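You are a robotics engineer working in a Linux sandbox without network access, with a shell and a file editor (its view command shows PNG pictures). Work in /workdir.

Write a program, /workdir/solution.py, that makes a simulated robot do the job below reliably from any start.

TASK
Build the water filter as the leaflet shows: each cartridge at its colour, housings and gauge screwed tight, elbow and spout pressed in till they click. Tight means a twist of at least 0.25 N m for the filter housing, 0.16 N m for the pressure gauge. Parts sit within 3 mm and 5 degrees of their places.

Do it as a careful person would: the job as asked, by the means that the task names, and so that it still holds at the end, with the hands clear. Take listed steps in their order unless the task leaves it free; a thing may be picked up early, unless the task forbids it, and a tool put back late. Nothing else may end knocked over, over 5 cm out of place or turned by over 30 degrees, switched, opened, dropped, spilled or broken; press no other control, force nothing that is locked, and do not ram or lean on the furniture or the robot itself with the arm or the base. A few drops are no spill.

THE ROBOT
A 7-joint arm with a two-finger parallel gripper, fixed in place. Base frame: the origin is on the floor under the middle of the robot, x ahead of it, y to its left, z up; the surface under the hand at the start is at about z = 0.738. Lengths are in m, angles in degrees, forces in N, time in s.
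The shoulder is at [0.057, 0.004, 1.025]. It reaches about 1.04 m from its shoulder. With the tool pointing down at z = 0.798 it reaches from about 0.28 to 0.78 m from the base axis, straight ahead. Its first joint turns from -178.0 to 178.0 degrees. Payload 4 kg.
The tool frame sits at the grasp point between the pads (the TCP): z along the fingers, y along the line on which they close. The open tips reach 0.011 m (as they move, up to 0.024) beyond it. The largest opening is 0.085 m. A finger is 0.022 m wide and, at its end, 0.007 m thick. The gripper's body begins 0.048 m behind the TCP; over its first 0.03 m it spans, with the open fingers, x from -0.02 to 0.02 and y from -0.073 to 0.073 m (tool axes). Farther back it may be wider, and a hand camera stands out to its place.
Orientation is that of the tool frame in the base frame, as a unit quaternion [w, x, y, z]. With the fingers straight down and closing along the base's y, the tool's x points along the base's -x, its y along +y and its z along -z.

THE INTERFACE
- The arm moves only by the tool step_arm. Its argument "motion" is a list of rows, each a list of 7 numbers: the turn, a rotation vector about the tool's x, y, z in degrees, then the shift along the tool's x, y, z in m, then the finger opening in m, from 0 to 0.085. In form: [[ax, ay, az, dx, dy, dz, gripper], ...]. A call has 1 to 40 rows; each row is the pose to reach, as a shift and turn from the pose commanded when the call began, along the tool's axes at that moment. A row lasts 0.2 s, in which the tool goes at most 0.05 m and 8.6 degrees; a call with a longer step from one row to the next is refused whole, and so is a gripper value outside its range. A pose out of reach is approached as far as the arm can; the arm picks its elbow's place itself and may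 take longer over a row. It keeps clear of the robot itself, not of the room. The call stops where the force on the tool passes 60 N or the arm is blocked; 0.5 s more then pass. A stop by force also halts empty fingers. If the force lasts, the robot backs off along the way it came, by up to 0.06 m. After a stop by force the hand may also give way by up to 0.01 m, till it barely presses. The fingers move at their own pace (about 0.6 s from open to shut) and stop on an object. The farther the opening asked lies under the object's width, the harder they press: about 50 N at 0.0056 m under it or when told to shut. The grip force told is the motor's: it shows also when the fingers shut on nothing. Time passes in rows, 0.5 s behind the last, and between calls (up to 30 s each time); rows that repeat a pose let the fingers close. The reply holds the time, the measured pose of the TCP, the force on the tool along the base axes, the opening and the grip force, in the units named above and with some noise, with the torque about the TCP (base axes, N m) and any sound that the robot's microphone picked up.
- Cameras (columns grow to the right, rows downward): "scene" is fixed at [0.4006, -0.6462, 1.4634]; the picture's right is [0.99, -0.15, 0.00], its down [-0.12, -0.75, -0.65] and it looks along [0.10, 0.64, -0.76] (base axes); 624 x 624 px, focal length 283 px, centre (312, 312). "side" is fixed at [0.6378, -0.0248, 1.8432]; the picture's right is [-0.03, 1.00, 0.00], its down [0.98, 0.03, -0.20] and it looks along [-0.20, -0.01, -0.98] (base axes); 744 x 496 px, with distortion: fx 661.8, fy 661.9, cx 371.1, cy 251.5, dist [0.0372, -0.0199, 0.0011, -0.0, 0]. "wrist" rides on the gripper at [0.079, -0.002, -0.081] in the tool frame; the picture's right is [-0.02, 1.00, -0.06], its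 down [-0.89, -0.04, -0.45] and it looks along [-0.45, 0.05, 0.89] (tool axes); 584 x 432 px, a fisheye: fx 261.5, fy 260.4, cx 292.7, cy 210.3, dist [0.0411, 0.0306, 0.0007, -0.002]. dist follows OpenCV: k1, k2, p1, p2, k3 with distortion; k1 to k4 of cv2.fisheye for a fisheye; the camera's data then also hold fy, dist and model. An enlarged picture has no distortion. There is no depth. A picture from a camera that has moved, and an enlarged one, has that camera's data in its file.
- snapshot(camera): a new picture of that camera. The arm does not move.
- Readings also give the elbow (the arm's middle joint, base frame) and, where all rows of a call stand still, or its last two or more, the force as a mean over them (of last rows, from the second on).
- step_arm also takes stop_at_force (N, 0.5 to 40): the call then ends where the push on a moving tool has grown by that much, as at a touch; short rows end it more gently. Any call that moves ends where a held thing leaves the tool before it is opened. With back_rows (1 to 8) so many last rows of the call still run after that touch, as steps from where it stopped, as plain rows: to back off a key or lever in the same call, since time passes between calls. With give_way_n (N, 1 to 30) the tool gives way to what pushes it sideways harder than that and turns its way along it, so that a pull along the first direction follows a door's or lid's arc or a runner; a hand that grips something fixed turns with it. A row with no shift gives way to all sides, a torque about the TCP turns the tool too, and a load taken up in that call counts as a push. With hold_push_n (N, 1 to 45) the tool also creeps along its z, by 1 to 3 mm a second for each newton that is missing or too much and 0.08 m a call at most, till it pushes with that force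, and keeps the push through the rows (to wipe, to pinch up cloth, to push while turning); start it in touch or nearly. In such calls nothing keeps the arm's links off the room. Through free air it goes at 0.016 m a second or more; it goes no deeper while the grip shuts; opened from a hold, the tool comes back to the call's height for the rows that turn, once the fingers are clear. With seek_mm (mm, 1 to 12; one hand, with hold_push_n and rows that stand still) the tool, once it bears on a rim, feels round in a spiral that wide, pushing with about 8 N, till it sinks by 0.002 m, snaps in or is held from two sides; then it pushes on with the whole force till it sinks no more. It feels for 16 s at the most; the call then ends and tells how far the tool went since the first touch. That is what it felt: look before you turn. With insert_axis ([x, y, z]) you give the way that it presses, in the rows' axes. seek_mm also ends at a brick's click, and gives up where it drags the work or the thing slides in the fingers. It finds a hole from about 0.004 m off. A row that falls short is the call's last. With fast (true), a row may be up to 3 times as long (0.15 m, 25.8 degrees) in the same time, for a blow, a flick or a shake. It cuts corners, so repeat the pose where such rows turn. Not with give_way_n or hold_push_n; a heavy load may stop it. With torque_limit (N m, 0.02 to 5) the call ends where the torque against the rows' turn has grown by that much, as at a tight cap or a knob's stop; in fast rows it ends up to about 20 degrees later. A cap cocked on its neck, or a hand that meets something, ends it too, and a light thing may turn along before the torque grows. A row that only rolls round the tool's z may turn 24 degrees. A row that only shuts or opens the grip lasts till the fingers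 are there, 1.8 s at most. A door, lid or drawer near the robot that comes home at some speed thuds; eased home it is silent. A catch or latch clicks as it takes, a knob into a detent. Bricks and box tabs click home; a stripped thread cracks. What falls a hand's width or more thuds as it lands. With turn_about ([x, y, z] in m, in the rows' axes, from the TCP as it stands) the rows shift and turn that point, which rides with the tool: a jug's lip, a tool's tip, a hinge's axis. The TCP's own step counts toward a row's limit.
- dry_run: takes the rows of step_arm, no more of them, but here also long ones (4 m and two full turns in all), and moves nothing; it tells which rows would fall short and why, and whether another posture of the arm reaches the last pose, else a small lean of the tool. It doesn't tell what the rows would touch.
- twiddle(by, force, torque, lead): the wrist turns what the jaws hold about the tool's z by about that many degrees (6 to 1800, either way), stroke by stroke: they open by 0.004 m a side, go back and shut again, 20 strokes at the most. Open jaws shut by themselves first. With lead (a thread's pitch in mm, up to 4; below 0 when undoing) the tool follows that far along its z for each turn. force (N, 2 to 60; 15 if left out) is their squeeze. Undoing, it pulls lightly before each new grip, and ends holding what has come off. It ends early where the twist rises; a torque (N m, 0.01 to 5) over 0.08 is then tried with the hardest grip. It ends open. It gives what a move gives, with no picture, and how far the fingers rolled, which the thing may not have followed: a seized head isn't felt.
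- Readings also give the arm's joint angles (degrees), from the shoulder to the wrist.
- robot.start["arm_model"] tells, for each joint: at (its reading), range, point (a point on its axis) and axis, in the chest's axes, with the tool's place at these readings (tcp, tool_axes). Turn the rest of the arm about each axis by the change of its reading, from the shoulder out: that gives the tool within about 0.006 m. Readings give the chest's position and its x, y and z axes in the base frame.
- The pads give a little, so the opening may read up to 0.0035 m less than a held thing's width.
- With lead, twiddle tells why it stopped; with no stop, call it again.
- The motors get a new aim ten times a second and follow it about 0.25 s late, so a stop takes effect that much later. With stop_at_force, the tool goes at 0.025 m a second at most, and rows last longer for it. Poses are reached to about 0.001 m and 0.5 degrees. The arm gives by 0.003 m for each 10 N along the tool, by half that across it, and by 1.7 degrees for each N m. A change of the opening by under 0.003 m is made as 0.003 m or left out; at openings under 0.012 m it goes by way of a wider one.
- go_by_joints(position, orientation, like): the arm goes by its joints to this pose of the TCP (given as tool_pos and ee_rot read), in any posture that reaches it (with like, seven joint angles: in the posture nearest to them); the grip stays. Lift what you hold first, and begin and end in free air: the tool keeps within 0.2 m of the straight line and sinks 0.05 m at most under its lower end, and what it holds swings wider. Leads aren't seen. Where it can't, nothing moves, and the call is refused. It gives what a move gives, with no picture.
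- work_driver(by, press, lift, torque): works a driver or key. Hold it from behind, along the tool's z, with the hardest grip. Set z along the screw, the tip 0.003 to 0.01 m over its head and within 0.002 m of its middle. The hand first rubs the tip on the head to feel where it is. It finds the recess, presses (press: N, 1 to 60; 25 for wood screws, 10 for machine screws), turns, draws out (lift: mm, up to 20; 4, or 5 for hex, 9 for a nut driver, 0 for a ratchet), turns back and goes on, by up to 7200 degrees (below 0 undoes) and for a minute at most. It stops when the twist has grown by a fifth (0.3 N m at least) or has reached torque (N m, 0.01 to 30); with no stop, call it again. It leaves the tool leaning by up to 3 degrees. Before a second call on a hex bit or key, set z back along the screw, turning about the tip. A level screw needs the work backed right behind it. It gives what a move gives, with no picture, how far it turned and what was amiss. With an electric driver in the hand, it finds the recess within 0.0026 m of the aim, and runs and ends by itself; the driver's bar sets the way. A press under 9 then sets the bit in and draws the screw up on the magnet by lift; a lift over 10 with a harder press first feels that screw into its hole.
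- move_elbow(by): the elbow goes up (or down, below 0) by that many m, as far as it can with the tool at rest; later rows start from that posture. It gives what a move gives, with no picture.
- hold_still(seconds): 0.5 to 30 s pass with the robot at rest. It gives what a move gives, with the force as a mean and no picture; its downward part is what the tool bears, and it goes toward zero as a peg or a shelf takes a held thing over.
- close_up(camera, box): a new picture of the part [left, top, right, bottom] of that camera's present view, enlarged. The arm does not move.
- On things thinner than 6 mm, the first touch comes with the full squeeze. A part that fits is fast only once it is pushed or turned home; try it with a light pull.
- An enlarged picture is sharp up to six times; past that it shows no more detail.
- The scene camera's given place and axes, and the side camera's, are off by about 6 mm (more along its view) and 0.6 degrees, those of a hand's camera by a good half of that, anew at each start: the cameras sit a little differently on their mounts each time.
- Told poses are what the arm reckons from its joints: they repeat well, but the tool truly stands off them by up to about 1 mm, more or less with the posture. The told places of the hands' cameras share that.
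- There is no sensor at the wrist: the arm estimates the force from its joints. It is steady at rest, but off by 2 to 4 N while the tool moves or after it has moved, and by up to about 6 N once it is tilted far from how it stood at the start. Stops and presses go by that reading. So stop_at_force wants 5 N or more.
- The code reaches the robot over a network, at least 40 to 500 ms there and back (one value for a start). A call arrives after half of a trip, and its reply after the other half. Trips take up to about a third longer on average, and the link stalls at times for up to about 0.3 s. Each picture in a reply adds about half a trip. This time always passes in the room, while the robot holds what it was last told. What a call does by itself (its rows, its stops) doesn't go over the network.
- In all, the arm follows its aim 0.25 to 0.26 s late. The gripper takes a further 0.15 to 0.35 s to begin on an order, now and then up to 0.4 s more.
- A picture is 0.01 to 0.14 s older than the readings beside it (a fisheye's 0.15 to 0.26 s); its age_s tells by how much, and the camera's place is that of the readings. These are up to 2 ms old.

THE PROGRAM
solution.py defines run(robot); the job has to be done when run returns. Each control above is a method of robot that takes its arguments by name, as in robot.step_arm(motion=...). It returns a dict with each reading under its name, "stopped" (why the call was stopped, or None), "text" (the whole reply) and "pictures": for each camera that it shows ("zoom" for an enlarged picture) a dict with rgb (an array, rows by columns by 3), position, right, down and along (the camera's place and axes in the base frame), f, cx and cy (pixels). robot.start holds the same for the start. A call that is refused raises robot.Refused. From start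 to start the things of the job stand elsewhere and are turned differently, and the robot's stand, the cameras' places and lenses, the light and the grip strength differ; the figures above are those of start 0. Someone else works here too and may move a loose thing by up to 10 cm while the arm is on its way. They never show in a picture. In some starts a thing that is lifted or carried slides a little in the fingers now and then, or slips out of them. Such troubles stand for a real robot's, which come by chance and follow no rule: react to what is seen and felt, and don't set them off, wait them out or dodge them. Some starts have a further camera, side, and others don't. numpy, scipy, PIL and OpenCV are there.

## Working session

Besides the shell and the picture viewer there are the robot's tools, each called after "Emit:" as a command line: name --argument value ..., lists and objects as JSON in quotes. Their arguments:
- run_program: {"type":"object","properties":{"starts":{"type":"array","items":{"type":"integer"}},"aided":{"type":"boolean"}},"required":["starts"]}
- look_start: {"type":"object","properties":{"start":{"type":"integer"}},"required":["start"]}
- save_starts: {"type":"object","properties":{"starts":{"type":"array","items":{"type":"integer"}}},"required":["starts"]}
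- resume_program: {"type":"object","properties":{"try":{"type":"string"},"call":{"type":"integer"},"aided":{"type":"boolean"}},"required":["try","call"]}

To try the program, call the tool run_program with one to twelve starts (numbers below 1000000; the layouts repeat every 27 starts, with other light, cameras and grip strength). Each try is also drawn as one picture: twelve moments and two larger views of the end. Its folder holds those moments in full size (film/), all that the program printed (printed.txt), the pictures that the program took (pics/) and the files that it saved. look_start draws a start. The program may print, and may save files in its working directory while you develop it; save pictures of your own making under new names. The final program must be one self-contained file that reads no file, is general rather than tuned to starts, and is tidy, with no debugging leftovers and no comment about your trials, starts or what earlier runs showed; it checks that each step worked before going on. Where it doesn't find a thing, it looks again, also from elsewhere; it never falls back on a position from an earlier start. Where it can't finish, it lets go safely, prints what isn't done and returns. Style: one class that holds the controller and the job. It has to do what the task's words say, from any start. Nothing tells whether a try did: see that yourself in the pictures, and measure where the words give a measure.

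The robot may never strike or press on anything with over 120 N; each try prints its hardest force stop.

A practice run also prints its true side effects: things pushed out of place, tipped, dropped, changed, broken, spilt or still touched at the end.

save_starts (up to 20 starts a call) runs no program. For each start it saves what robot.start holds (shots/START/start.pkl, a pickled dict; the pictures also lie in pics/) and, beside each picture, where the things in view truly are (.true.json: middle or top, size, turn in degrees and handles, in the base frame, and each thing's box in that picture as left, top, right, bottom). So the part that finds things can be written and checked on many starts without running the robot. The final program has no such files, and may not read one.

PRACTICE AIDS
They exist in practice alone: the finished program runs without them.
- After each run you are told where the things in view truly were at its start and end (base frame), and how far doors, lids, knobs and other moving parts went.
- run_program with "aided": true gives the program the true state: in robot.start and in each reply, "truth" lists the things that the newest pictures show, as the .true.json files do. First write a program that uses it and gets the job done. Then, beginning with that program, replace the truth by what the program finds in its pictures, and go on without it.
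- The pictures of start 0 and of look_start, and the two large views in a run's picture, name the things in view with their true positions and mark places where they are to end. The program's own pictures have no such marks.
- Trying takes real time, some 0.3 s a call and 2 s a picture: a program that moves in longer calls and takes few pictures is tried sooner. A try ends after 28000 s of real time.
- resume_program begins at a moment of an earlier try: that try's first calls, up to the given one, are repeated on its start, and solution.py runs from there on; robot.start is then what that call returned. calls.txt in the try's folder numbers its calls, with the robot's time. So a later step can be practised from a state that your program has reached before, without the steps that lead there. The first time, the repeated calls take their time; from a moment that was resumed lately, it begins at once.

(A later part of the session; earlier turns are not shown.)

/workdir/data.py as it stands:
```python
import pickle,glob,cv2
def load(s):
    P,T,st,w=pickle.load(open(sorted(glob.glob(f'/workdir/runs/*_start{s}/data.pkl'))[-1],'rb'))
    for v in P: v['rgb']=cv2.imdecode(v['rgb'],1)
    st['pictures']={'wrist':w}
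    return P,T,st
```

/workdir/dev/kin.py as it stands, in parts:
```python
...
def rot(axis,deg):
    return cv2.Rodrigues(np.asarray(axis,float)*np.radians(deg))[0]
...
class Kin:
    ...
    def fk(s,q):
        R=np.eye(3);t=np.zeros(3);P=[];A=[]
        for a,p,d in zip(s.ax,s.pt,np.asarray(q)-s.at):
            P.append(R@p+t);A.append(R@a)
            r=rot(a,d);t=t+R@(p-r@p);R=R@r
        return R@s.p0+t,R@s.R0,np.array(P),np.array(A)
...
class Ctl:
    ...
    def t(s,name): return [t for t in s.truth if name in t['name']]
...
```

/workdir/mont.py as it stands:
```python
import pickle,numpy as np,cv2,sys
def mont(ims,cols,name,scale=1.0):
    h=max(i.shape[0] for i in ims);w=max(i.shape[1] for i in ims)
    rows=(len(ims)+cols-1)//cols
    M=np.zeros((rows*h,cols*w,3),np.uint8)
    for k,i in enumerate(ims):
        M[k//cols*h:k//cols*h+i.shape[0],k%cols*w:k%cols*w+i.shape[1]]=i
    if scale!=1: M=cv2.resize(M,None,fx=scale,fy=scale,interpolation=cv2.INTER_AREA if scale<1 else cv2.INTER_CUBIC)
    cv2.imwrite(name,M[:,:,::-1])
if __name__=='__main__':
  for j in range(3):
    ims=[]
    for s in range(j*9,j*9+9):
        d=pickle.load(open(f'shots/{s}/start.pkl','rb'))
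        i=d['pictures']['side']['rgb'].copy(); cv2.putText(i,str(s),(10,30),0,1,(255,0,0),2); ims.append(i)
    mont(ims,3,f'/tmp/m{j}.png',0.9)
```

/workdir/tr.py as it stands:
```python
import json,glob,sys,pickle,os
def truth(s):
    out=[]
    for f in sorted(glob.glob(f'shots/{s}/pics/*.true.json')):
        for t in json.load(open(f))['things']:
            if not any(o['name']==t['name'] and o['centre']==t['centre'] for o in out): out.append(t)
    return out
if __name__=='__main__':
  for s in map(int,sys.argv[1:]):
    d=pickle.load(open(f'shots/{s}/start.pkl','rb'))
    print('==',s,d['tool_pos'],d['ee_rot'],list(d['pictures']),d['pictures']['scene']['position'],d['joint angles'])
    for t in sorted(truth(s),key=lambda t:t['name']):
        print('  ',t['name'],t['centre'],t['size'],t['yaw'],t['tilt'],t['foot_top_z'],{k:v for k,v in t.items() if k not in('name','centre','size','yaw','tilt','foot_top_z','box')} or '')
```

Emit:
run_program --starts '[4,5,7,9,10,15,16,18,20,22,23,24]' --aided true

```text
start 4: the program ran to its end; ended at 231 s after 83 calls; force stops 0; side effects: none; picture: runs/017_start4/film.png
truly, at the start (base frame, m): filter base middle [0.492, 0.217, 0.761], turned -67.0 degrees; sealing ring middle [0.401, 0.517, 0.75], turned 70.0 degrees; white cartridge middle [0.363, 0.609, 0.781], turned 87.0 degrees; sealing ring middle [0.493, 0.479, 0.75], turned -134.0 degrees; black cartridge middle [0.59, 0.594, 0.781], turned 144.0 degrees; sealing ring middle [0.579, 0.448, 0.75], turned -131.0 degrees; orange cartridge middle [0.505, 0.565, 0.781], turned -44.0 degrees; filter housing middle [0.368, 0.093, 0.759], turned 84.0 degrees; filter housing middle [0.513, -0.028, 0.759], turned -14.0 degrees;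 filter housing middle [0.703, 0.07, 0.759], turned -19.0 degrees; pressure gauge middle [0.532, -0.114, 0.75], turned 26.0 degrees; inlet elbow middle [0.439, -0.075, 0.738], turned 59.0 degrees; swan-neck spout middle [0.627, -0.22, 0.819], turned -7.0 degrees; fitting block middle [0.545, -0.179, 0.744], turned -97.0 degrees
truly, at the end (base frame, m): filter base middle [0.492, 0.217, 0.761], turned -67.0 degrees; sealing ring middle [0.401, 0.517, 0.75], turned 70.0 degrees; white cartridge middle [0.363, 0.609, 0.781], turned 87.0 degrees; sealing ring middle [0.493, 0.479, 0.75], turned -134.0 degrees; black cartridge middle [0.59, 0.594, 0.781], turned 144.0 degrees; sealing ring middle [0.579, 0.448, 0.75], turned -131.0 degrees; orange cartridge middle [0.505, 0.565, 0.781], turned -44.0 degrees; filter housing middle [0.368, 0.093, 0.759], turned 84.0 degrees; filter housing middle [0.513, -0.028, 0.759], turned -14.0 degrees; filter housing middle [0.703, 0.07, 0.759], turned -19.0 degrees; pressure gauge middle [0.532, -0.114, 0.75], turned 26.0 degrees; inlet elbow middle [0.439, -0.075, 0.738], turned 59.0 degrees; swan-neck spout middle [0.627, -0.22, 0.819], turned -7.0 degrees
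[ 0.222  -0.6455  1.4588] every row is in reach
[ 0.222  -0.6455  1.4588] every row is in reach

start 5: the program ran to its end; ended at 243 s after 83 calls; force stops 0; side effects: none; picture: runs/017_start5/film.png
truly, at the start (base frame, m): filter base middle [0.623, 0.098, 0.77], turned 70.0 degrees; sealing ring middle [0.496, 0.394, 0.757], turned -107.0 degrees; white cartridge middle [0.803, 0.399, 0.791], turned -53.0 degrees; sealing ring middle [0.583, 0.374, 0.757], turned -82.0 degrees; black cartridge middle [0.467, 0.508, 0.791], turned 152.0 degrees; sealing ring middle [0.668, 0.354, 0.757], turned 66.0 degrees; orange cartridge middle [0.56, 0.48, 0.791], turned 64.0 degrees; filter housing middle [0.376, -0.074, 0.768], turned 39.0 degrees; filter housing middle [0.506, -0.126, 0.768], turned -11.0 degrees; filter housing middle [0.628, -0.148, 0.807], turned -29.0 degrees; pressure gauge middle [0.448, -0.298, 0.759], turned 96.0 degrees; inlet elbow middle [0.336, -0.122, 0.746], turned -27.0 degrees; swan-neck spout middle [0.621, -0.258, 0.829], turned -5.0 degrees; fitting block middle [0.536, -0.22, 0.753], turned -95.0 degrees
truly, at the end (base frame, m): filter base middle [0.623, 0.098, 0.77], turned 70.0 degrees; sealing ring middle [0.496, 0.394, 0.757], turned -107.0 degrees; white cartridge middle [0.803, 0.399, 0.791], turned -53.0 degrees; sealing ring middle [0.583, 0.374, 0.757], turned -82.0 degrees; black cartridge middle [0.467, 0.508, 0.791], turned 152.0 degrees; sealing ring middle [0.668, 0.354, 0.757], turned 66.0 degrees; orange cartridge middle [0.56, 0.48, 0.791], turned 64.0 degrees; filter housing middle [0.376, -0.074, 0.768], turned 39.0 degrees; filter housing middle [0.506, -0.126, 0.768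], turned -11.0 degrees; filter housing middle [0.628, -0.148, 0.807], turned -29.0 degrees; pressure gauge middle [0.448, -0.298, 0.759], turned 96.0 degrees; inlet elbow middle [0.336, -0.122, 0.746], turned -27.0 degrees; swan-neck spout middle [0.621, -0.258, 0.829], turned -5.0 degrees
[ 0.4023 -0.6461  1.3313] every row is in reach
[ 0.4023 -0.6461  1.3313] every row is in reach

start 7: the program ran to its end; ended at 232 s after 83 calls; force stops 0; side effects: none; picture: runs/017_start7/film.png
truly, at the start (base frame, m): filter base middle [0.531, 0.115, 0.777], turned -5.0 degrees; sealing ring middle [0.406, 0.35, 0.763], turned 78.0 degrees; white cartridge middle [0.606, 0.449, 0.799], turned 93.0 degrees; sealing ring middle [0.501, 0.335, 0.763], turned 81.0 degrees; black cartridge middle [0.771, 0.368, 0.799], turned -164.0 degrees; sealing ring middle [0.587, 0.315, 0.763], turned -101.0 degrees; orange cartridge middle [0.409, 0.467, 0.799], turned 14.0 degrees; filter housing middle [0.395, -0.029, 0.775], turned 25.0 degrees; filter housing middle [0.435, -0.122, 0.775], turned -170.0 degrees; filter housing middle [0.617, -0.153, 0.775], turned 79.0 degrees; pressure gauge middle [0.473, -0.337, 0.766], turned -158.0 degrees; inlet elbow middle [0.302, -0.184, 0.753], turned -28.0 degrees; swan-neck spout middle [0.554, -0.309, 0.838], turned 1.0 degrees; seal rest middle [0.497, 0.332, 0.753], turned -100.0 degrees
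truly, at the end (base frame, m): filter base middle [0.531, 0.115, 0.777], turned -5.0 degrees; sealing ring middle [0.406, 0.35, 0.763], turned 78.0 degrees; white cartridge middle [0.606, 0.449, 0.799], turned 93.0 degrees; sealing ring middle [0.501, 0.335, 0.763], turned 81.0 degrees; black cartridge middle [0.771, 0.368, 0.799], turned -164.0 degrees; sealing ring middle [0.587, 0.315, 0.763], turned -101.0 degrees; orange cartridge middle [0.409, 0.467, 0.799], turned 14.0 degrees; filter housing middle [0.395, -0.029, 0.775], turned 25.0 degrees; filter housing middle [0.435, -0.122, 0.775], turned -170.0 degrees; filter housing middle [0.617, -0.153, 0.775], turned 79.0 degrees; pressure gauge middle [0.473, -0.337, 0.766], turned -158.0 degrees; inlet elbow middle [0.302, -0.184, 0.753], turned -28.0 degrees; swan-neck spout middle [0.554, -0.309, 0.838], turned 1.0 degrees
[ 0.3993 -0.646   1.4745] every row is in reach
[ 0.3993 -0.646   1.4745] every row is in reach

start 9: the program ran to its end; ended at 219 s after 82 calls; force stops 0; side effects: none; picture: runs/017_start9/film.png
truly, at the start (base frame, m): filter base middle [0.503, 0.093, 0.761], turned -101.0 degrees; sealing ring middle [0.551, 0.313, 0.751], turned -124.0 degrees; white cartridge middle [0.667, 0.405, 0.781], turned -89.0 degrees; sealing ring middle [0.639, 0.292, 0.751], turned 73.0 degrees; black cartridge middle [0.834, 0.405, 0.781], turned -87.0 degrees; sealing ring middle [0.725, 0.27, 0.751], turned -104.0 degrees; orange cartridge middle [0.522, 0.474, 0.781], turned -67.0 degrees; filter housing middle [0.392, -0.091, 0.759], turned -22.0 degrees; filter housing middle [0.49, -0.153, 0.759], turned 52.0 degrees; filter housing middle [0.664, -0.192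, 0.759], turned 61.0 degrees; pressure gauge middle [0.45, -0.332, 0.746], turned 153.0 degrees; inlet elbow middle [0.385, -0.21, 0.74], turned 83.0 degrees; swan-neck spout middle [0.543, -0.329, 0.817], turned -9.0 degrees; fitting block middle [0.467, -0.287, 0.745], turned -99.0 degrees
truly, at the end (base frame, m): filter base middle [0.503, 0.093, 0.761], turned -101.0 degrees; sealing ring middle [0.551, 0.313, 0.751], turned -124.0 degrees; white cartridge middle [0.667, 0.405, 0.781], turned -89.0 degrees; sealing ring middle [0.639, 0.292, 0.751], turned 73.0 degrees; black cartridge middle [0.834, 0.405, 0.781], turned -87.0 degrees; sealing ring middle [0.725, 0.27, 0.751], turned -104.0 degrees; orange cartridge middle [0.522, 0.474, 0.781], turned -67.0 degrees; filter housing middle [0.392, -0.091, 0.759], turned -22.0 degrees; filter housing middle [0.49, -0.153, 0.759], turned 52.0 degrees; filter housing middle [0.664, -0.192, 0.759], turned 61.0 degrees; pressure gauge middle [0.45, -0.332, 0.746], turned 153.0 degrees; inlet elbow middle [0.385, -0.21, 0.74], turned 83.0 degrees; swan-neck spout middle [0.543, -0.329, 0.817], turned -9.0 degrees
refused it found no way there; nothing moved [ 4.99883043e+01  4.82912223e+01 -1.01765171e-14  6.41592713e+01
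  4.61535905e+01  5.42309613e+01 -4.34768691e+01] [  1.   31.4  -0.3  91.2 -38.6  45.3  43.8]
[0.0543 0.4976 1.4591] would fall short: row 1 (row 1: the arm would meet the robot's body; short by 0.045 m and 0.0 degrees; no clear posture reaches the last pose from here; it does with the tool turned by [0.0, 0.0, 15.0
[0.0543 0.4976 1.4591] would fall short: row 1 (row 1: the arm would meet the robot's body; short by 0.023 m and 0.0 degrees; no clear posture reaches the last pose from here; it does with the tool turned by [10.0, -2.0, 11

start 10: the program ran to its end; ended at 230 s after 79 calls; force stops 0; side effects: none; picture: runs/017_start10/film.png
truly, at the start (base frame, m): filter base middle [0.526, 0.242, 0.77], turned 99.0 degrees; sealing ring middle [0.441, 0.478, 0.756], turned -87.0 degrees; white cartridge middle [0.645, 0.583, 0.792], turned 46.0 degrees; sealing ring middle [0.531, 0.473, 0.756], turned -71.0 degrees; black cartridge middle [0.579, 0.674, 0.792], turned 174.0 degrees; sealing ring middle [0.627, 0.465, 0.756], turned -87.0 degrees; orange cartridge middle [0.399, 0.565, 0.792], turned -93.0 degrees; filter housing middle [0.455, -0.019, 0.769], turned 163.0 degrees; filter housing middle [0.622, -0.004, 0.769], turned 18.0 degrees; filter housing middle [0.718, 0.165, 0.769], turned -49.0 degrees; pressure gauge middle [0.636, -0.229, 0.76], turned 119.0 degrees; inlet elbow middle [0.491, -0.177, 0.747], turned 176.0 degrees; swan-neck spout middle [0.708, -0.156, 0.832], turned -2.0 degrees; seal rest middle [0.536, 0.47, 0.747], turned -95.0 degrees; fitting block middle [0.619, -0.119, 0.753], turned -92.0 degrees
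truly, at the end (base frame, m): filter base middle [0.526, 0.242, 0.77], turned 99.0 degrees; sealing ring middle [0.441, 0.478, 0.756], turned -87.0 degrees; white cartridge middle [0.645, 0.583, 0.792], turned 46.0 degrees; sealing ring middle [0.531, 0.473, 0.756], turned -71.0 degrees; black cartridge middle [0.579, 0.674, 0.792], turned 174.0 degrees; sealing ring middle [0.627, 0.465, 0.756], turned -87.0 degrees; orange cartridge middle [0.399, 0.565, 0.792], turned -93.0 degrees; filter housing middle [0.455, -0.019, 0.769], turned 163.0 degrees; filter housing middle [0.622, -0.004, 0.769], turned 18.0 degrees; filter housing middle [0.718, 0.165, 0.769], turned -49.0 degrees; pressure gauge middle [0.636, -0.229, 0.76], turned 119.0 degrees; inlet elbow middle [0.491, -0.177, 0.747], turned 176.0 degrees; swan-neck spout middle [0.708, -0.156, 0.832], turned -2.0 degrees
[ 0.4    -0.6464  1.4677] every row is in reach
[ 0.4    -0.6464  1.4677] every row is in reach

start 15: the program ran to its end; ended at 206 s after 79 calls; force stops 0; side effects: none; picture: runs/017_start15/film.png
truly, at the start (base frame, m): filter base middle [0.431, 0.207, 0.761], turned -88.0 degrees; sealing ring middle [0.396, 0.407, 0.75], turned -69.0 degrees; white cartridge middle [0.375, 0.472, 0.781], turned 16.0 degrees; sealing ring middle [0.486, 0.442, 0.75], turned 111.0 degrees; black cartridge middle [0.538, 0.535, 0.781], turned -120.0 degrees; sealing ring middle [0.574, 0.476, 0.75], turned 111.0 degrees; orange cartridge middle [0.678, 0.554, 0.781], turned 104.0 degrees; filter housing middle [0.44, -0.065, 0.76], turned 177.0 degrees; filter housing middle [0.555, -0.019, 0.76], turned -61.0 degrees; filter housing middle [0.676, 0.148,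 0.76], turned -156.0 degrees; pressure gauge middle [0.648, -0.202, 0.752], turned 149.0 degrees; inlet elbow middle [0.474, -0.172, 0.74], turned 158.0 degrees; swan-neck spout middle [0.709, -0.1, 0.816], turned 27.0 degrees; seal rest middle [0.486, 0.442, 0.741], turned -69.0 degrees
truly, at the end (base frame, m): filter base middle [0.431, 0.207, 0.761], turned -88.0 degrees; sealing ring middle [0.396, 0.407, 0.75], turned -69.0 degrees; white cartridge middle [0.375, 0.472, 0.781], turned 16.0 degrees; sealing ring middle [0.486, 0.442, 0.75], turned 111.0 degrees; black cartridge middle [0.538, 0.535, 0.781], turned -120.0 degrees; sealing ring middle [0.574, 0.476, 0.75], turned 111.0 degrees; orange cartridge middle [0.678, 0.554, 0.781], turned 104.0 degrees; filter housing middle [0.44, -0.065, 0.76], turned 177.0 degrees; filter housing middle [0.555, -0.019, 0.76], turned -61.0 degrees; filter housing middle [0.676, 0.148, 0.76], turned -156.0 degrees; pressure gauge middle [0.648, -0.202, 0.752], turned 149.0 degrees; inlet elbow middle [0.474, -0.172, 0.74], turned 158.0 degrees; swan-neck spout middle [0.709, -0.1, 0.816], turned 27.0 degrees
[ 0.2215 -0.6458  1.4581] every row is in reach
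[ 0.2215 -0.6458  1.4581] every row is in reach

start 16: the program ran to its end; ended at 245 s after 83 calls; force stops 0; side effects: none; picture: runs/017_start16/film.png
truly, at the start (base frame, m): filter base middle [0.597, 0.096, 0.76], turned -9.0 degrees; sealing ring middle [0.508, 0.355, 0.75], turned 50.0 degrees; white cartridge middle [0.459, 0.433, 0.78], turned -3.0 degrees; sealing ring middle [0.59, 0.319, 0.75], turned 61.0 degrees; black cartridge middle [0.702, 0.472, 0.78], turned 110.0 degrees; sealing ring middle [0.673, 0.283, 0.75], turned -97.0 degrees; orange cartridge middle [0.533, 0.428, 0.78], turned -101.0 degrees; filter housing middle [0.424, -0.078, 0.759], turned -55.0 degrees; filter housing middle [0.557, -0.067, 0.759], turned 66.0 degrees; filter housing middle [0.704, -0.249, 0.759], turned 43.0 degrees; pressure gauge middle [0.464, -0.336, 0.751], turned -144.0 degrees; inlet elbow middle [0.356, -0.28, 0.739], turned 6.0 degrees; swan-neck spout middle [0.563, -0.302, 0.816], turned -15.0 degrees; fitting block middle [0.493, -0.249, 0.744], turned -107.0 degrees
truly, at the end (base frame, m): filter base middle [0.597, 0.096, 0.76], turned -9.0 degrees; sealing ring middle [0.508, 0.355, 0.75], turned 50.0 degrees; white cartridge middle [0.459, 0.433, 0.78], turned -3.0 degrees; sealing ring middle [0.59, 0.319, 0.75], turned 61.0 degrees; black cartridge middle [0.702, 0.472, 0.78], turned 110.0 degrees; sealing ring middle [0.673, 0.283, 0.75], turned -97.0 degrees; orange cartridge middle [0.533, 0.428, 0.78], turned -101.0 degrees; filter housing middle [0.424, -0.078, 0.759], turned -55.0 degrees; filter housing middle [0.557, -0.067, 0.759], turned 66.0 degrees; filter housing middle [0.704, -0.249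, 0.759], turned 43.0 degrees; pressure gauge middle [0.464, -0.336, 0.751], turned -144.0 degrees; inlet elbow middle [0.356, -0.28, 0.739], turned 6.0 degrees; swan-neck spout middle [0.563, -0.302, 0.816], turned -15.0 degrees
[0.4022 0.4968 1.2969] every row is in reach
[0.4022 0.4968 1.2969] every row is in reach

start 18: the program ran to its end; ended at 223 s after 83 calls; force stops 0; side effects: none; picture: runs/017_start18/film.png
truly, at the start (base frame, m): filter base middle [0.486, 0.232, 0.777], turned 8.0 degrees; sealing ring middle [0.324, 0.34, 0.767], turned -66.0 degrees; white cartridge middle [0.311, 0.566, 0.796], turned 180.0 degrees; sealing ring middle [0.401, 0.382, 0.767], turned 113.0 degrees; black cartridge middle [0.464, 0.633, 0.796], turned -79.0 degrees; sealing ring middle [0.48, 0.426, 0.767], turned -64.0 degrees; orange cartridge middle [0.421, 0.569, 0.796], turned 99.0 degrees; filter housing middle [0.34, -0.066, 0.775], turned 117.0 degrees; filter housing middle [0.463, -0.012, 0.775], turned 26.0 degrees; filter housing middle [0.59, 0.018, 0.775], turned 90.0 degrees; pressure gauge middle [0.516, -0.256, 0.768], turned 119.0 degrees; inlet elbow middle [0.4, -0.26, 0.756], turned 126.0 degrees; swan-neck spout middle [0.614, -0.15, 0.831], turned 17.0 degrees; seal rest middle [0.401, 0.382, 0.757], turned -62.0 degrees
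truly, at the end (base frame, m): filter base middle [0.486, 0.232, 0.777], turned 8.0 degrees; sealing ring middle [0.324, 0.34, 0.767], turned -66.0 degrees; white cartridge middle [0.311, 0.566, 0.796], turned 180.0 degrees; sealing ring middle [0.401, 0.382, 0.767], turned 113.0 degrees; black cartridge middle [0.464, 0.633, 0.796], turned -79.0 degrees; sealing ring middle [0.48, 0.426, 0.767], turned -64.0 degrees; orange cartridge middle [0.421, 0.569, 0.796], turned 99.0 degrees; filter housing middle [0.34, -0.066, 0.775], turned 117.0 degrees; filter housing middle [0.463, -0.012, 0.775], turned 26.0 degrees; filter housing middle [0.59, 0.018, 0.775], turned 90.0 degrees; pressure gauge middle [0.516, -0.256, 0.768], turned 119.0 degrees; inlet elbow middle [0.4, -0.26, 0.756], turned 126.0 degrees; swan-neck spout middle [0.614, -0.15, 0.831], turned 17.0 degrees
[ 0.4019 -0.6457  1.3143] every row is in reach
[ 0.4019 -0.6457  1.3143] every row is in reach

start 20: the program ran to its end; ended at 238 s after 79 calls; force stops 0; side effects: none; picture: runs/017_start20/film.png
truly, at the start (base frame, m): filter base middle [0.531, 0.147, 0.773], turned -116.0 degrees; sealing ring middle [0.517, 0.427, 0.76], turned 71.0 degrees; white cartridge middle [0.626, 0.473, 0.793], turned -13.0 degrees; sealing ring middle [0.599, 0.399, 0.76], turned -129.0 degrees; black cartridge middle [0.399, 0.498, 0.793], turned -92.0 degrees; sealing ring middle [0.681, 0.37, 0.76], turned 71.0 degrees; orange cartridge middle [0.379, 0.41, 0.793], turned 5.0 degrees; filter housing middle [0.424, -0.079, 0.771], turned 70.0 degrees; filter housing middle [0.562, -0.09, 0.771], turned 61.0 degrees; filter housing middle [0.7, -0.041, 0.771], turned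 -175.0 degrees; pressure gauge middle [0.697, -0.334, 0.762], turned -75.0 degrees; inlet elbow middle [0.523, -0.316, 0.75], turned 153.0 degrees; swan-neck spout middle [0.738, -0.23, 0.831], turned 28.0 degrees; fitting block middle [0.646, -0.243, 0.756], turned -62.0 degrees; leaflet middle [0.869, 0.095, 0.875], turned -84.0 degrees
truly, at the end (base frame, m): filter base middle [0.531, 0.147, 0.773], turned -116.0 degrees; sealing ring middle [0.517, 0.427, 0.76], turned 71.0 degrees; white cartridge middle [0.626, 0.473, 0.793], turned -13.0 degrees; sealing ring middle [0.599, 0.399, 0.76], turned -129.0 degrees; black cartridge middle [0.399, 0.498, 0.793], turned -92.0 degrees; sealing ring middle [0.681, 0.37, 0.76], turned 71.0 degrees; orange cartridge middle [0.379, 0.41, 0.793], turned 5.0 degrees; filter housing middle [0.424, -0.079, 0.771], turned 70.0 degrees; filter housing middle [0.562, -0.09, 0.771], turned 61.0 degrees; filter housing middle [0.7, -0.041, 0.771], turned -175.0 degrees; pressure gauge middle [0.697, -0.334, 0.762], turned -75.0 degrees; inlet elbow middle [0.523, -0.316, 0.75], turned 153.0 degrees; swan-neck spout middle [0.738, -0.23, 0.831], turned 28.0 degrees
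[0.4017 0.4975 1.309 ] every row is in reach
[0.4017 0.4975 1.309 ] every row is in reach

start 22: the program ran to its end; ended at 218 s after 83 calls; force stops 0; side effects: none; picture: runs/017_start22/film.png
truly, at the start (base frame, m): filter base middle [0.585, 0.067, 0.77], turned -50.0 degrees; sealing ring middle [0.468, 0.313, 0.76], turned -91.0 degrees; white cartridge middle [0.674, 0.498, 0.789], turned 9.0 degrees; sealing ring middle [0.556, 0.313, 0.76], turned -87.0 degrees; black cartridge middle [0.541, 0.418, 0.789], turned 56.0 degrees; sealing ring middle [0.649, 0.312, 0.76], turned 89.0 degrees; orange cartridge middle [0.815, 0.18, 0.789], turned 88.0 degrees; filter housing middle [0.422, -0.158, 0.768], turned 102.0 degrees; filter housing middle [0.543, -0.218, 0.768], turned -170.0 degrees; filter housing middle [0.686, -0.14, 0.768], turned 52.0 degrees; pressure gauge middle [0.588, -0.417, 0.761], turned -162.0 degrees; inlet elbow middle [0.525, -0.351, 0.749], turned -86.0 degrees; swan-neck spout middle [0.682, -0.335, 0.823], turned -2.0 degrees; fitting block middle [0.605, -0.304, 0.755], turned -92.0 degrees
truly, at the end (base frame, m): filter base middle [0.585, 0.067, 0.77], turned -50.0 degrees; sealing ring middle [0.468, 0.313, 0.76], turned -91.0 degrees; white cartridge middle [0.674, 0.498, 0.789], turned 9.0 degrees; sealing ring middle [0.556, 0.313, 0.76], turned -87.0 degrees; black cartridge middle [0.541, 0.418, 0.789], turned 56.0 degrees; sealing ring middle [0.649, 0.312, 0.76], turned 89.0 degrees; orange cartridge middle [0.815, 0.18, 0.789], turned 88.0 degrees; filter housing middle [0.422, -0.158, 0.768], turned 102.0 degrees; filter housing middle [0.543, -0.218, 0.768], turned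 -170.0 degrees; filter housing middle [0.686, -0.14, 0.768], turned 52.0 degrees; pressure gauge middle [0.588, -0.417, 0.761], turned -162.0 degrees; inlet elbow middle [0.525, -0.351, 0.749], turned -86.0 degrees; swan-neck spout middle [0.682, -0.335, 0.823], turned -2.0 degrees
[0.0537 0.4972 1.4668] would fall short: row 1 (row 1: the arm would meet the robot's body; short by 0.059 m and 0.0 degrees; no clear posture reaches the last pose from here; it does with the tool turned by [0.0, 0.0, 15.0
[0.0537 0.4972 1.4668] would fall short: row 1 (row 1: the arm would meet the robot's body; short by 0.023 m and 0.0 degrees; no clear posture reaches the last pose from here; it does with the tool turned by [10.0, -2.0, 11

start 23: the program ran to its end; ended at 207 s after 79 calls; force stops 0; side effects: none; picture: runs/017_start23/film.png
truly, at the start (base frame, m): filter base middle [0.528, 0.054, 0.766], turned -89.0 degrees; sealing ring middle [0.541, 0.269, 0.752], turned -49.0 degrees; white cartridge middle [0.471, 0.35, 0.787], turned 85.0 degrees; sealing ring middle [0.628, 0.277, 0.752], turned 92.0 degrees; black cartridge middle [0.782, 0.246, 0.787], turned 70.0 degrees; sealing ring middle [0.715, 0.286, 0.752], turned -88.0 degrees; orange cartridge middle [0.618, 0.391, 0.787], turned 174.0 degrees; filter housing middle [0.436, -0.211, 0.764], turned -170.0 degrees; filter housing middle [0.589, -0.205, 0.803], turned -62.0 degrees; filter housing middle [0.699, -0.136, 0.764], turned -153.0 degrees; pressure gauge middle [0.631, -0.313, 0.77], turned 85.0 degrees; inlet elbow middle [0.555, -0.382, 0.742], turned 92.0 degrees; swan-neck spout middle [0.722, -0.343, 0.826], turned 1.0 degrees; seal rest middle [0.627, 0.279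, 0.742], turned -84.0 degrees
truly, at the end (base frame, m): filter base middle [0.528, 0.054, 0.766], turned -89.0 degrees; sealing ring middle [0.541, 0.269, 0.752], turned -49.0 degrees; white cartridge middle [0.471, 0.35, 0.787], turned 85.0 degrees; sealing ring middle [0.628, 0.277, 0.752], turned 92.0 degrees; black cartridge middle [0.782, 0.246, 0.787], turned 70.0 degrees; sealing ring middle [0.715, 0.286, 0.752], turned -88.0 degrees; orange cartridge middle [0.618, 0.391, 0.787], turned 174.0 degrees; filter housing middle [0.436, -0.211, 0.764], turned -170.0 degrees; filter housing middle [0.589, -0.205, 0.803], turned -62.0 degrees; filter housing middle [0.699, -0.136, 0.764], turned -153.0 degrees; pressure gauge middle [0.631, -0.313, 0.77], turned 85.0 degrees; inlet elbow middle [0.555, -0.382, 0.742], turned 92.0 degrees; swan-neck spout middle [0.722, -0.343, 0.826], turned 1.0 degrees
[ 0.2219 -0.6469  1.4628] every row is in reach
[ 0.2219 -0.6469  1.4628] every row is in reach

start 24: the program ran to its end; ended at 262 s after 83 calls; force stops 0; side effects: none; picture: runs/017_start24/film.png
truly, at the start (base frame, m): filter base middle [0.603, 0.203, 0.771], turned -89.0 degrees; sealing ring middle [0.38, 0.417, 0.76], turned 102.0 degrees; white cartridge middle [0.744, 0.447, 0.791], turned 105.0 degrees; sealing ring middle [0.476, 0.428, 0.76], turned -81.0 degrees; black cartridge middle [0.648, 0.481, 0.791], turned -164.0 degrees; sealing ring middle [0.568, 0.44, 0.76], turned -78.0 degrees; orange cartridge middle [0.384, 0.596, 0.791], turned -72.0 degrees; filter housing middle [0.435, 0.103, 0.769], turned 19.0 degrees; filter housing middle [0.56, -0.031, 0.769], turned 126.0 degrees; filter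 housing middle [0.743, -0.08, 0.769], turned -67.0 degrees; pressure gauge middle [0.631, -0.255, 0.761], turned 101.0 degrees; inlet elbow middle [0.397, -0.144, 0.749], turned 136.0 degrees; swan-neck spout middle [0.668, -0.164, 0.828], turned 10.0 degrees; seal rest middle [0.474, 0.429, 0.75], turned -83.0 degrees; leaflet middle [0.915, 0.235, 0.874], turned -89.0 degrees; fitting block middle [0.58, -0.149, 0.754], turned -80.0 degrees
truly, at the end (base frame, m): filter base middle [0.603, 0.203, 0.771], turned -89.0 degrees; sealing ring middle [0.38, 0.417, 0.76], turned 102.0 degrees; white cartridge middle [0.744, 0.447, 0.791], turned 105.0 degrees; sealing ring middle [0.476, 0.428, 0.76], turned -81.0 degrees; black cartridge middle [0.648, 0.481, 0.791], turned -164.0 degrees; sealing ring middle [0.568, 0.44, 0.76], turned -78.0 degrees; orange cartridge middle [0.384, 0.596, 0.791], turned -72.0 degrees; filter housing middle [0.435, 0.103, 0.769], turned 19.0 degrees; filter housing middle [0.56, -0.031, 0.769], turned 126.0 degrees; filter housing middle [0.743, -0.08, 0.769], turned -67.0 degrees; pressure gauge middle [0.631, -0.255, 0.761], turned 101.0 degrees; inlet elbow middle [0.397, -0.144, 0.749], turned 136.0 degrees; swan-neck spout middle [0.668, -0.164, 0.828], turned 10.0 degrees
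[ 0.3995 -0.4954  1.4684] every row is in reach
[ 0.3995 -0.4954  1.4684] every row is in reach
```

```bash
cd /workdir; python3 -c "
from data import *
from mont import mont
ims=[]
for s in (4,9,16,20):
    P,T,st=load(s);ims+=[v['rgb'] for v in P if v['tag']=='mast']
for s in (4, 5, 7, 9, 10, 15, 16, 18, 20, 22, 23, 24):
    P,T,st=load(s);ims+=[P[5]['rgb']]
mont(ims,4,'/tmp/a.png',.85)
"
```

```text
(no output)
```

View /tmp/a.png

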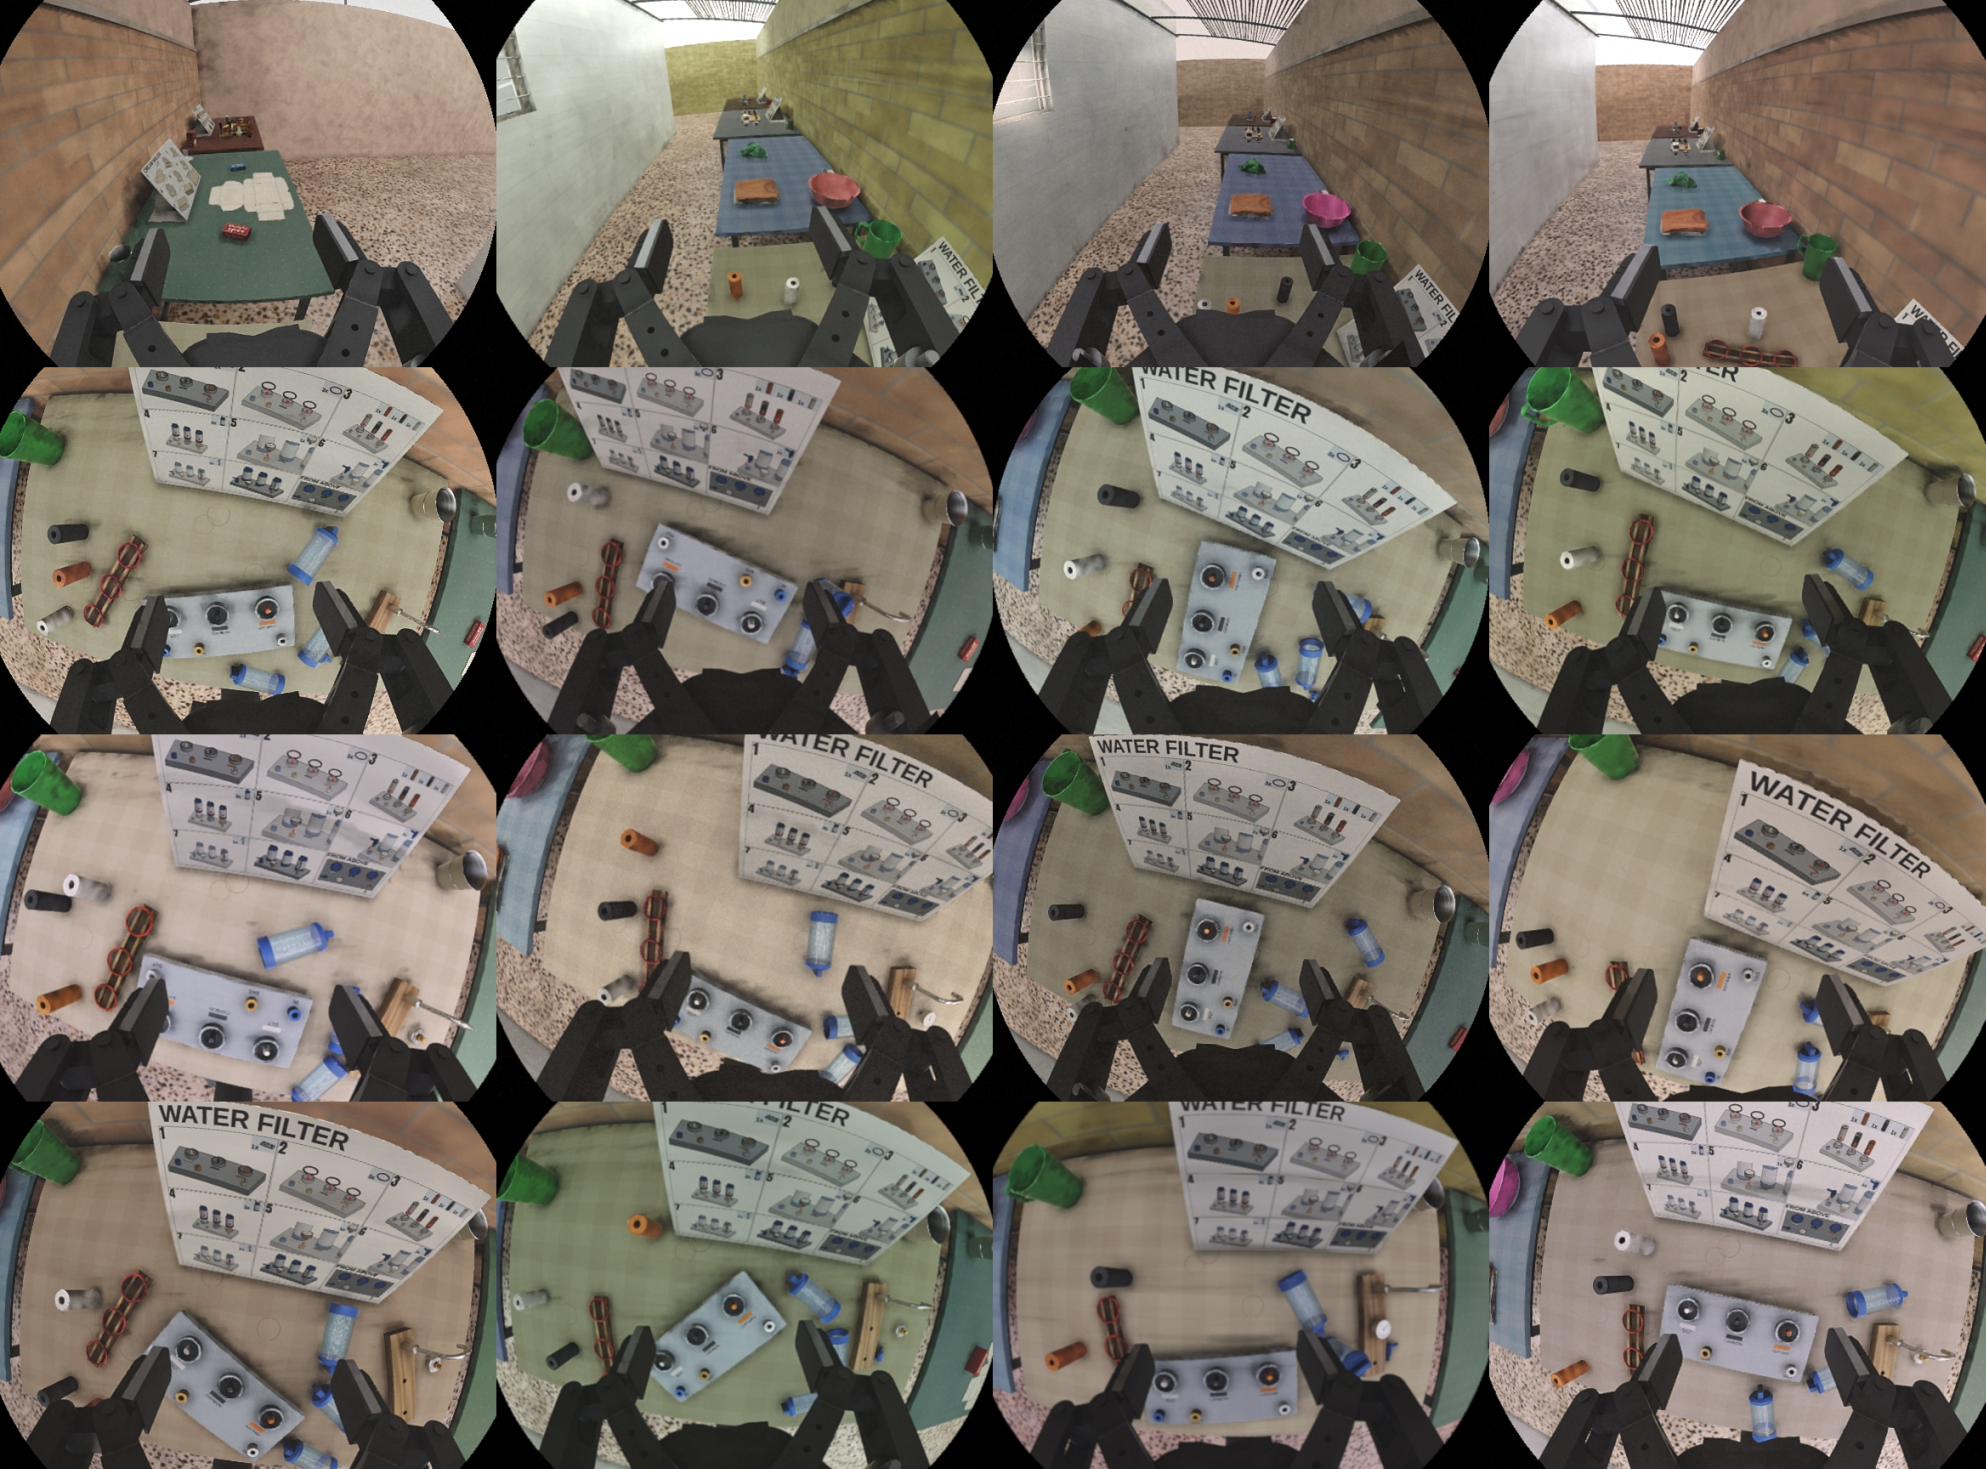

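```bash
cd /workdir
python3 - <<'E'
from data import *
from mont import mont
import sys;sys.path.append('dev')
from kin import *
ims=[]
for s,n,i in ((2,'gauge',0),(2,'gauge',1),(8,'gauge',0),(9,'gauge',0),(9,'gauge',1),(1,'gauge',0),(10,'gauge',1),(23,'gauge',0),(10,'white',0),(24,'black',0),(4,'hous',0),(4,'hous',3)):
    P,T,st=load(s);v=[v['rgb'] for v in P if n in v['tag']][i]
    ims.append(cv2.resize(v[120:460,120:460] if n=='gauge' else v[40:540,40:540],(480,480),interpolation=cv2.INTER_CUBIC))
mont(ims,4,'/tmp/a.png')
K=Kin(st)
for a,b in (([1,31.4,-.3,91.2,-38.6,45.3,43.8],[50,48.3,0,64.2,46.2,54.2,-43.5]),([50.4,34.6,-1.8,79.7,-32.5,50.7,34.4],[100.2,25.7,0,95.8,38.3,47.1,-44.8]),([53.9,25.3,-2.2,96,-36.9,46.4,43.1],[121,6.3,0,123.9,43.2,48.3,-64.7]),([-8.1,3.8,-8.6,83.5,.6,92.7,-.5],[-16.2,-15.7,0,118.9,0,51.8,1])):
    a=np.array(a);b=np.array(b);t=np.linspace(0,1,11);Q=np.array([K.fk(a+(b-a)*u)[0] for u in t])
    print(np.linalg.norm(Q-(Q[0]+np.outer(t,Q[-1]-Q[0])),axis=1).max(),min(Q[0,2],Q[-1,2])-Q[:,2].min())
from tr import truth
for s in range(27):
    b=[t for t in truth(s) if 'base' in t['name']][0];k=b['size'][0]/320
    r=lambda x,y:np.linalg.norm((np.array(b['centre'])+rot(Z,b['yaw'])@[x*k,y*k,0]-[.06,0,0])[:2])
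    print(s,'%.2f %.2f %.2f'%(max(r(-100,35),r(100,35)),r(-128,-45),r(128,-45)),end=' | ')
E
```

```text
0.0656971929863486 0.05206218615628033
0.04642299986637061 0.03720539907989728
0.077845329152943 0.03934648319595335
0.007440703018397277 0.0
0 0.52 0.28 0.52 | 1 0.58 0.38 0.63 | 2 0.56 0.32 0.56 | 3 0.50 0.59 0.49 | 4 0.53 0.47 0.45 | 5 0.60 0.56 0.68 | 6 0.59 0.68 0.63 | 7 0.60 0.34 0.60 | 8 0.65 0.41 0.65 | 9 0.53 0.48 0.38 | 10 0.54 0.55 0.62 | 11 0.57 0.62 0.41 | 12 0.45 0.37 0.38 | 13 0.61 0.38 0.63 | 14 0.57 0.34 0.58 | 15 0.50 0.46 0.34 | 16 0.65 0.41 0.65 | 17 0.58 0.37 0.55 | 18 0.58 0.36 0.59 | 19 0.62 0.65 0.41 | 20 0.59 0.56 0.38 | 21 0.41 0.50 0.49 | 22 0.61 0.44 0.57 | 23 0.53 0.46 0.43 | 24 0.65 0.60 0.51 | 25 0.51 0.44 0.42 | 26 0.52 0.61 0.61 | 
```

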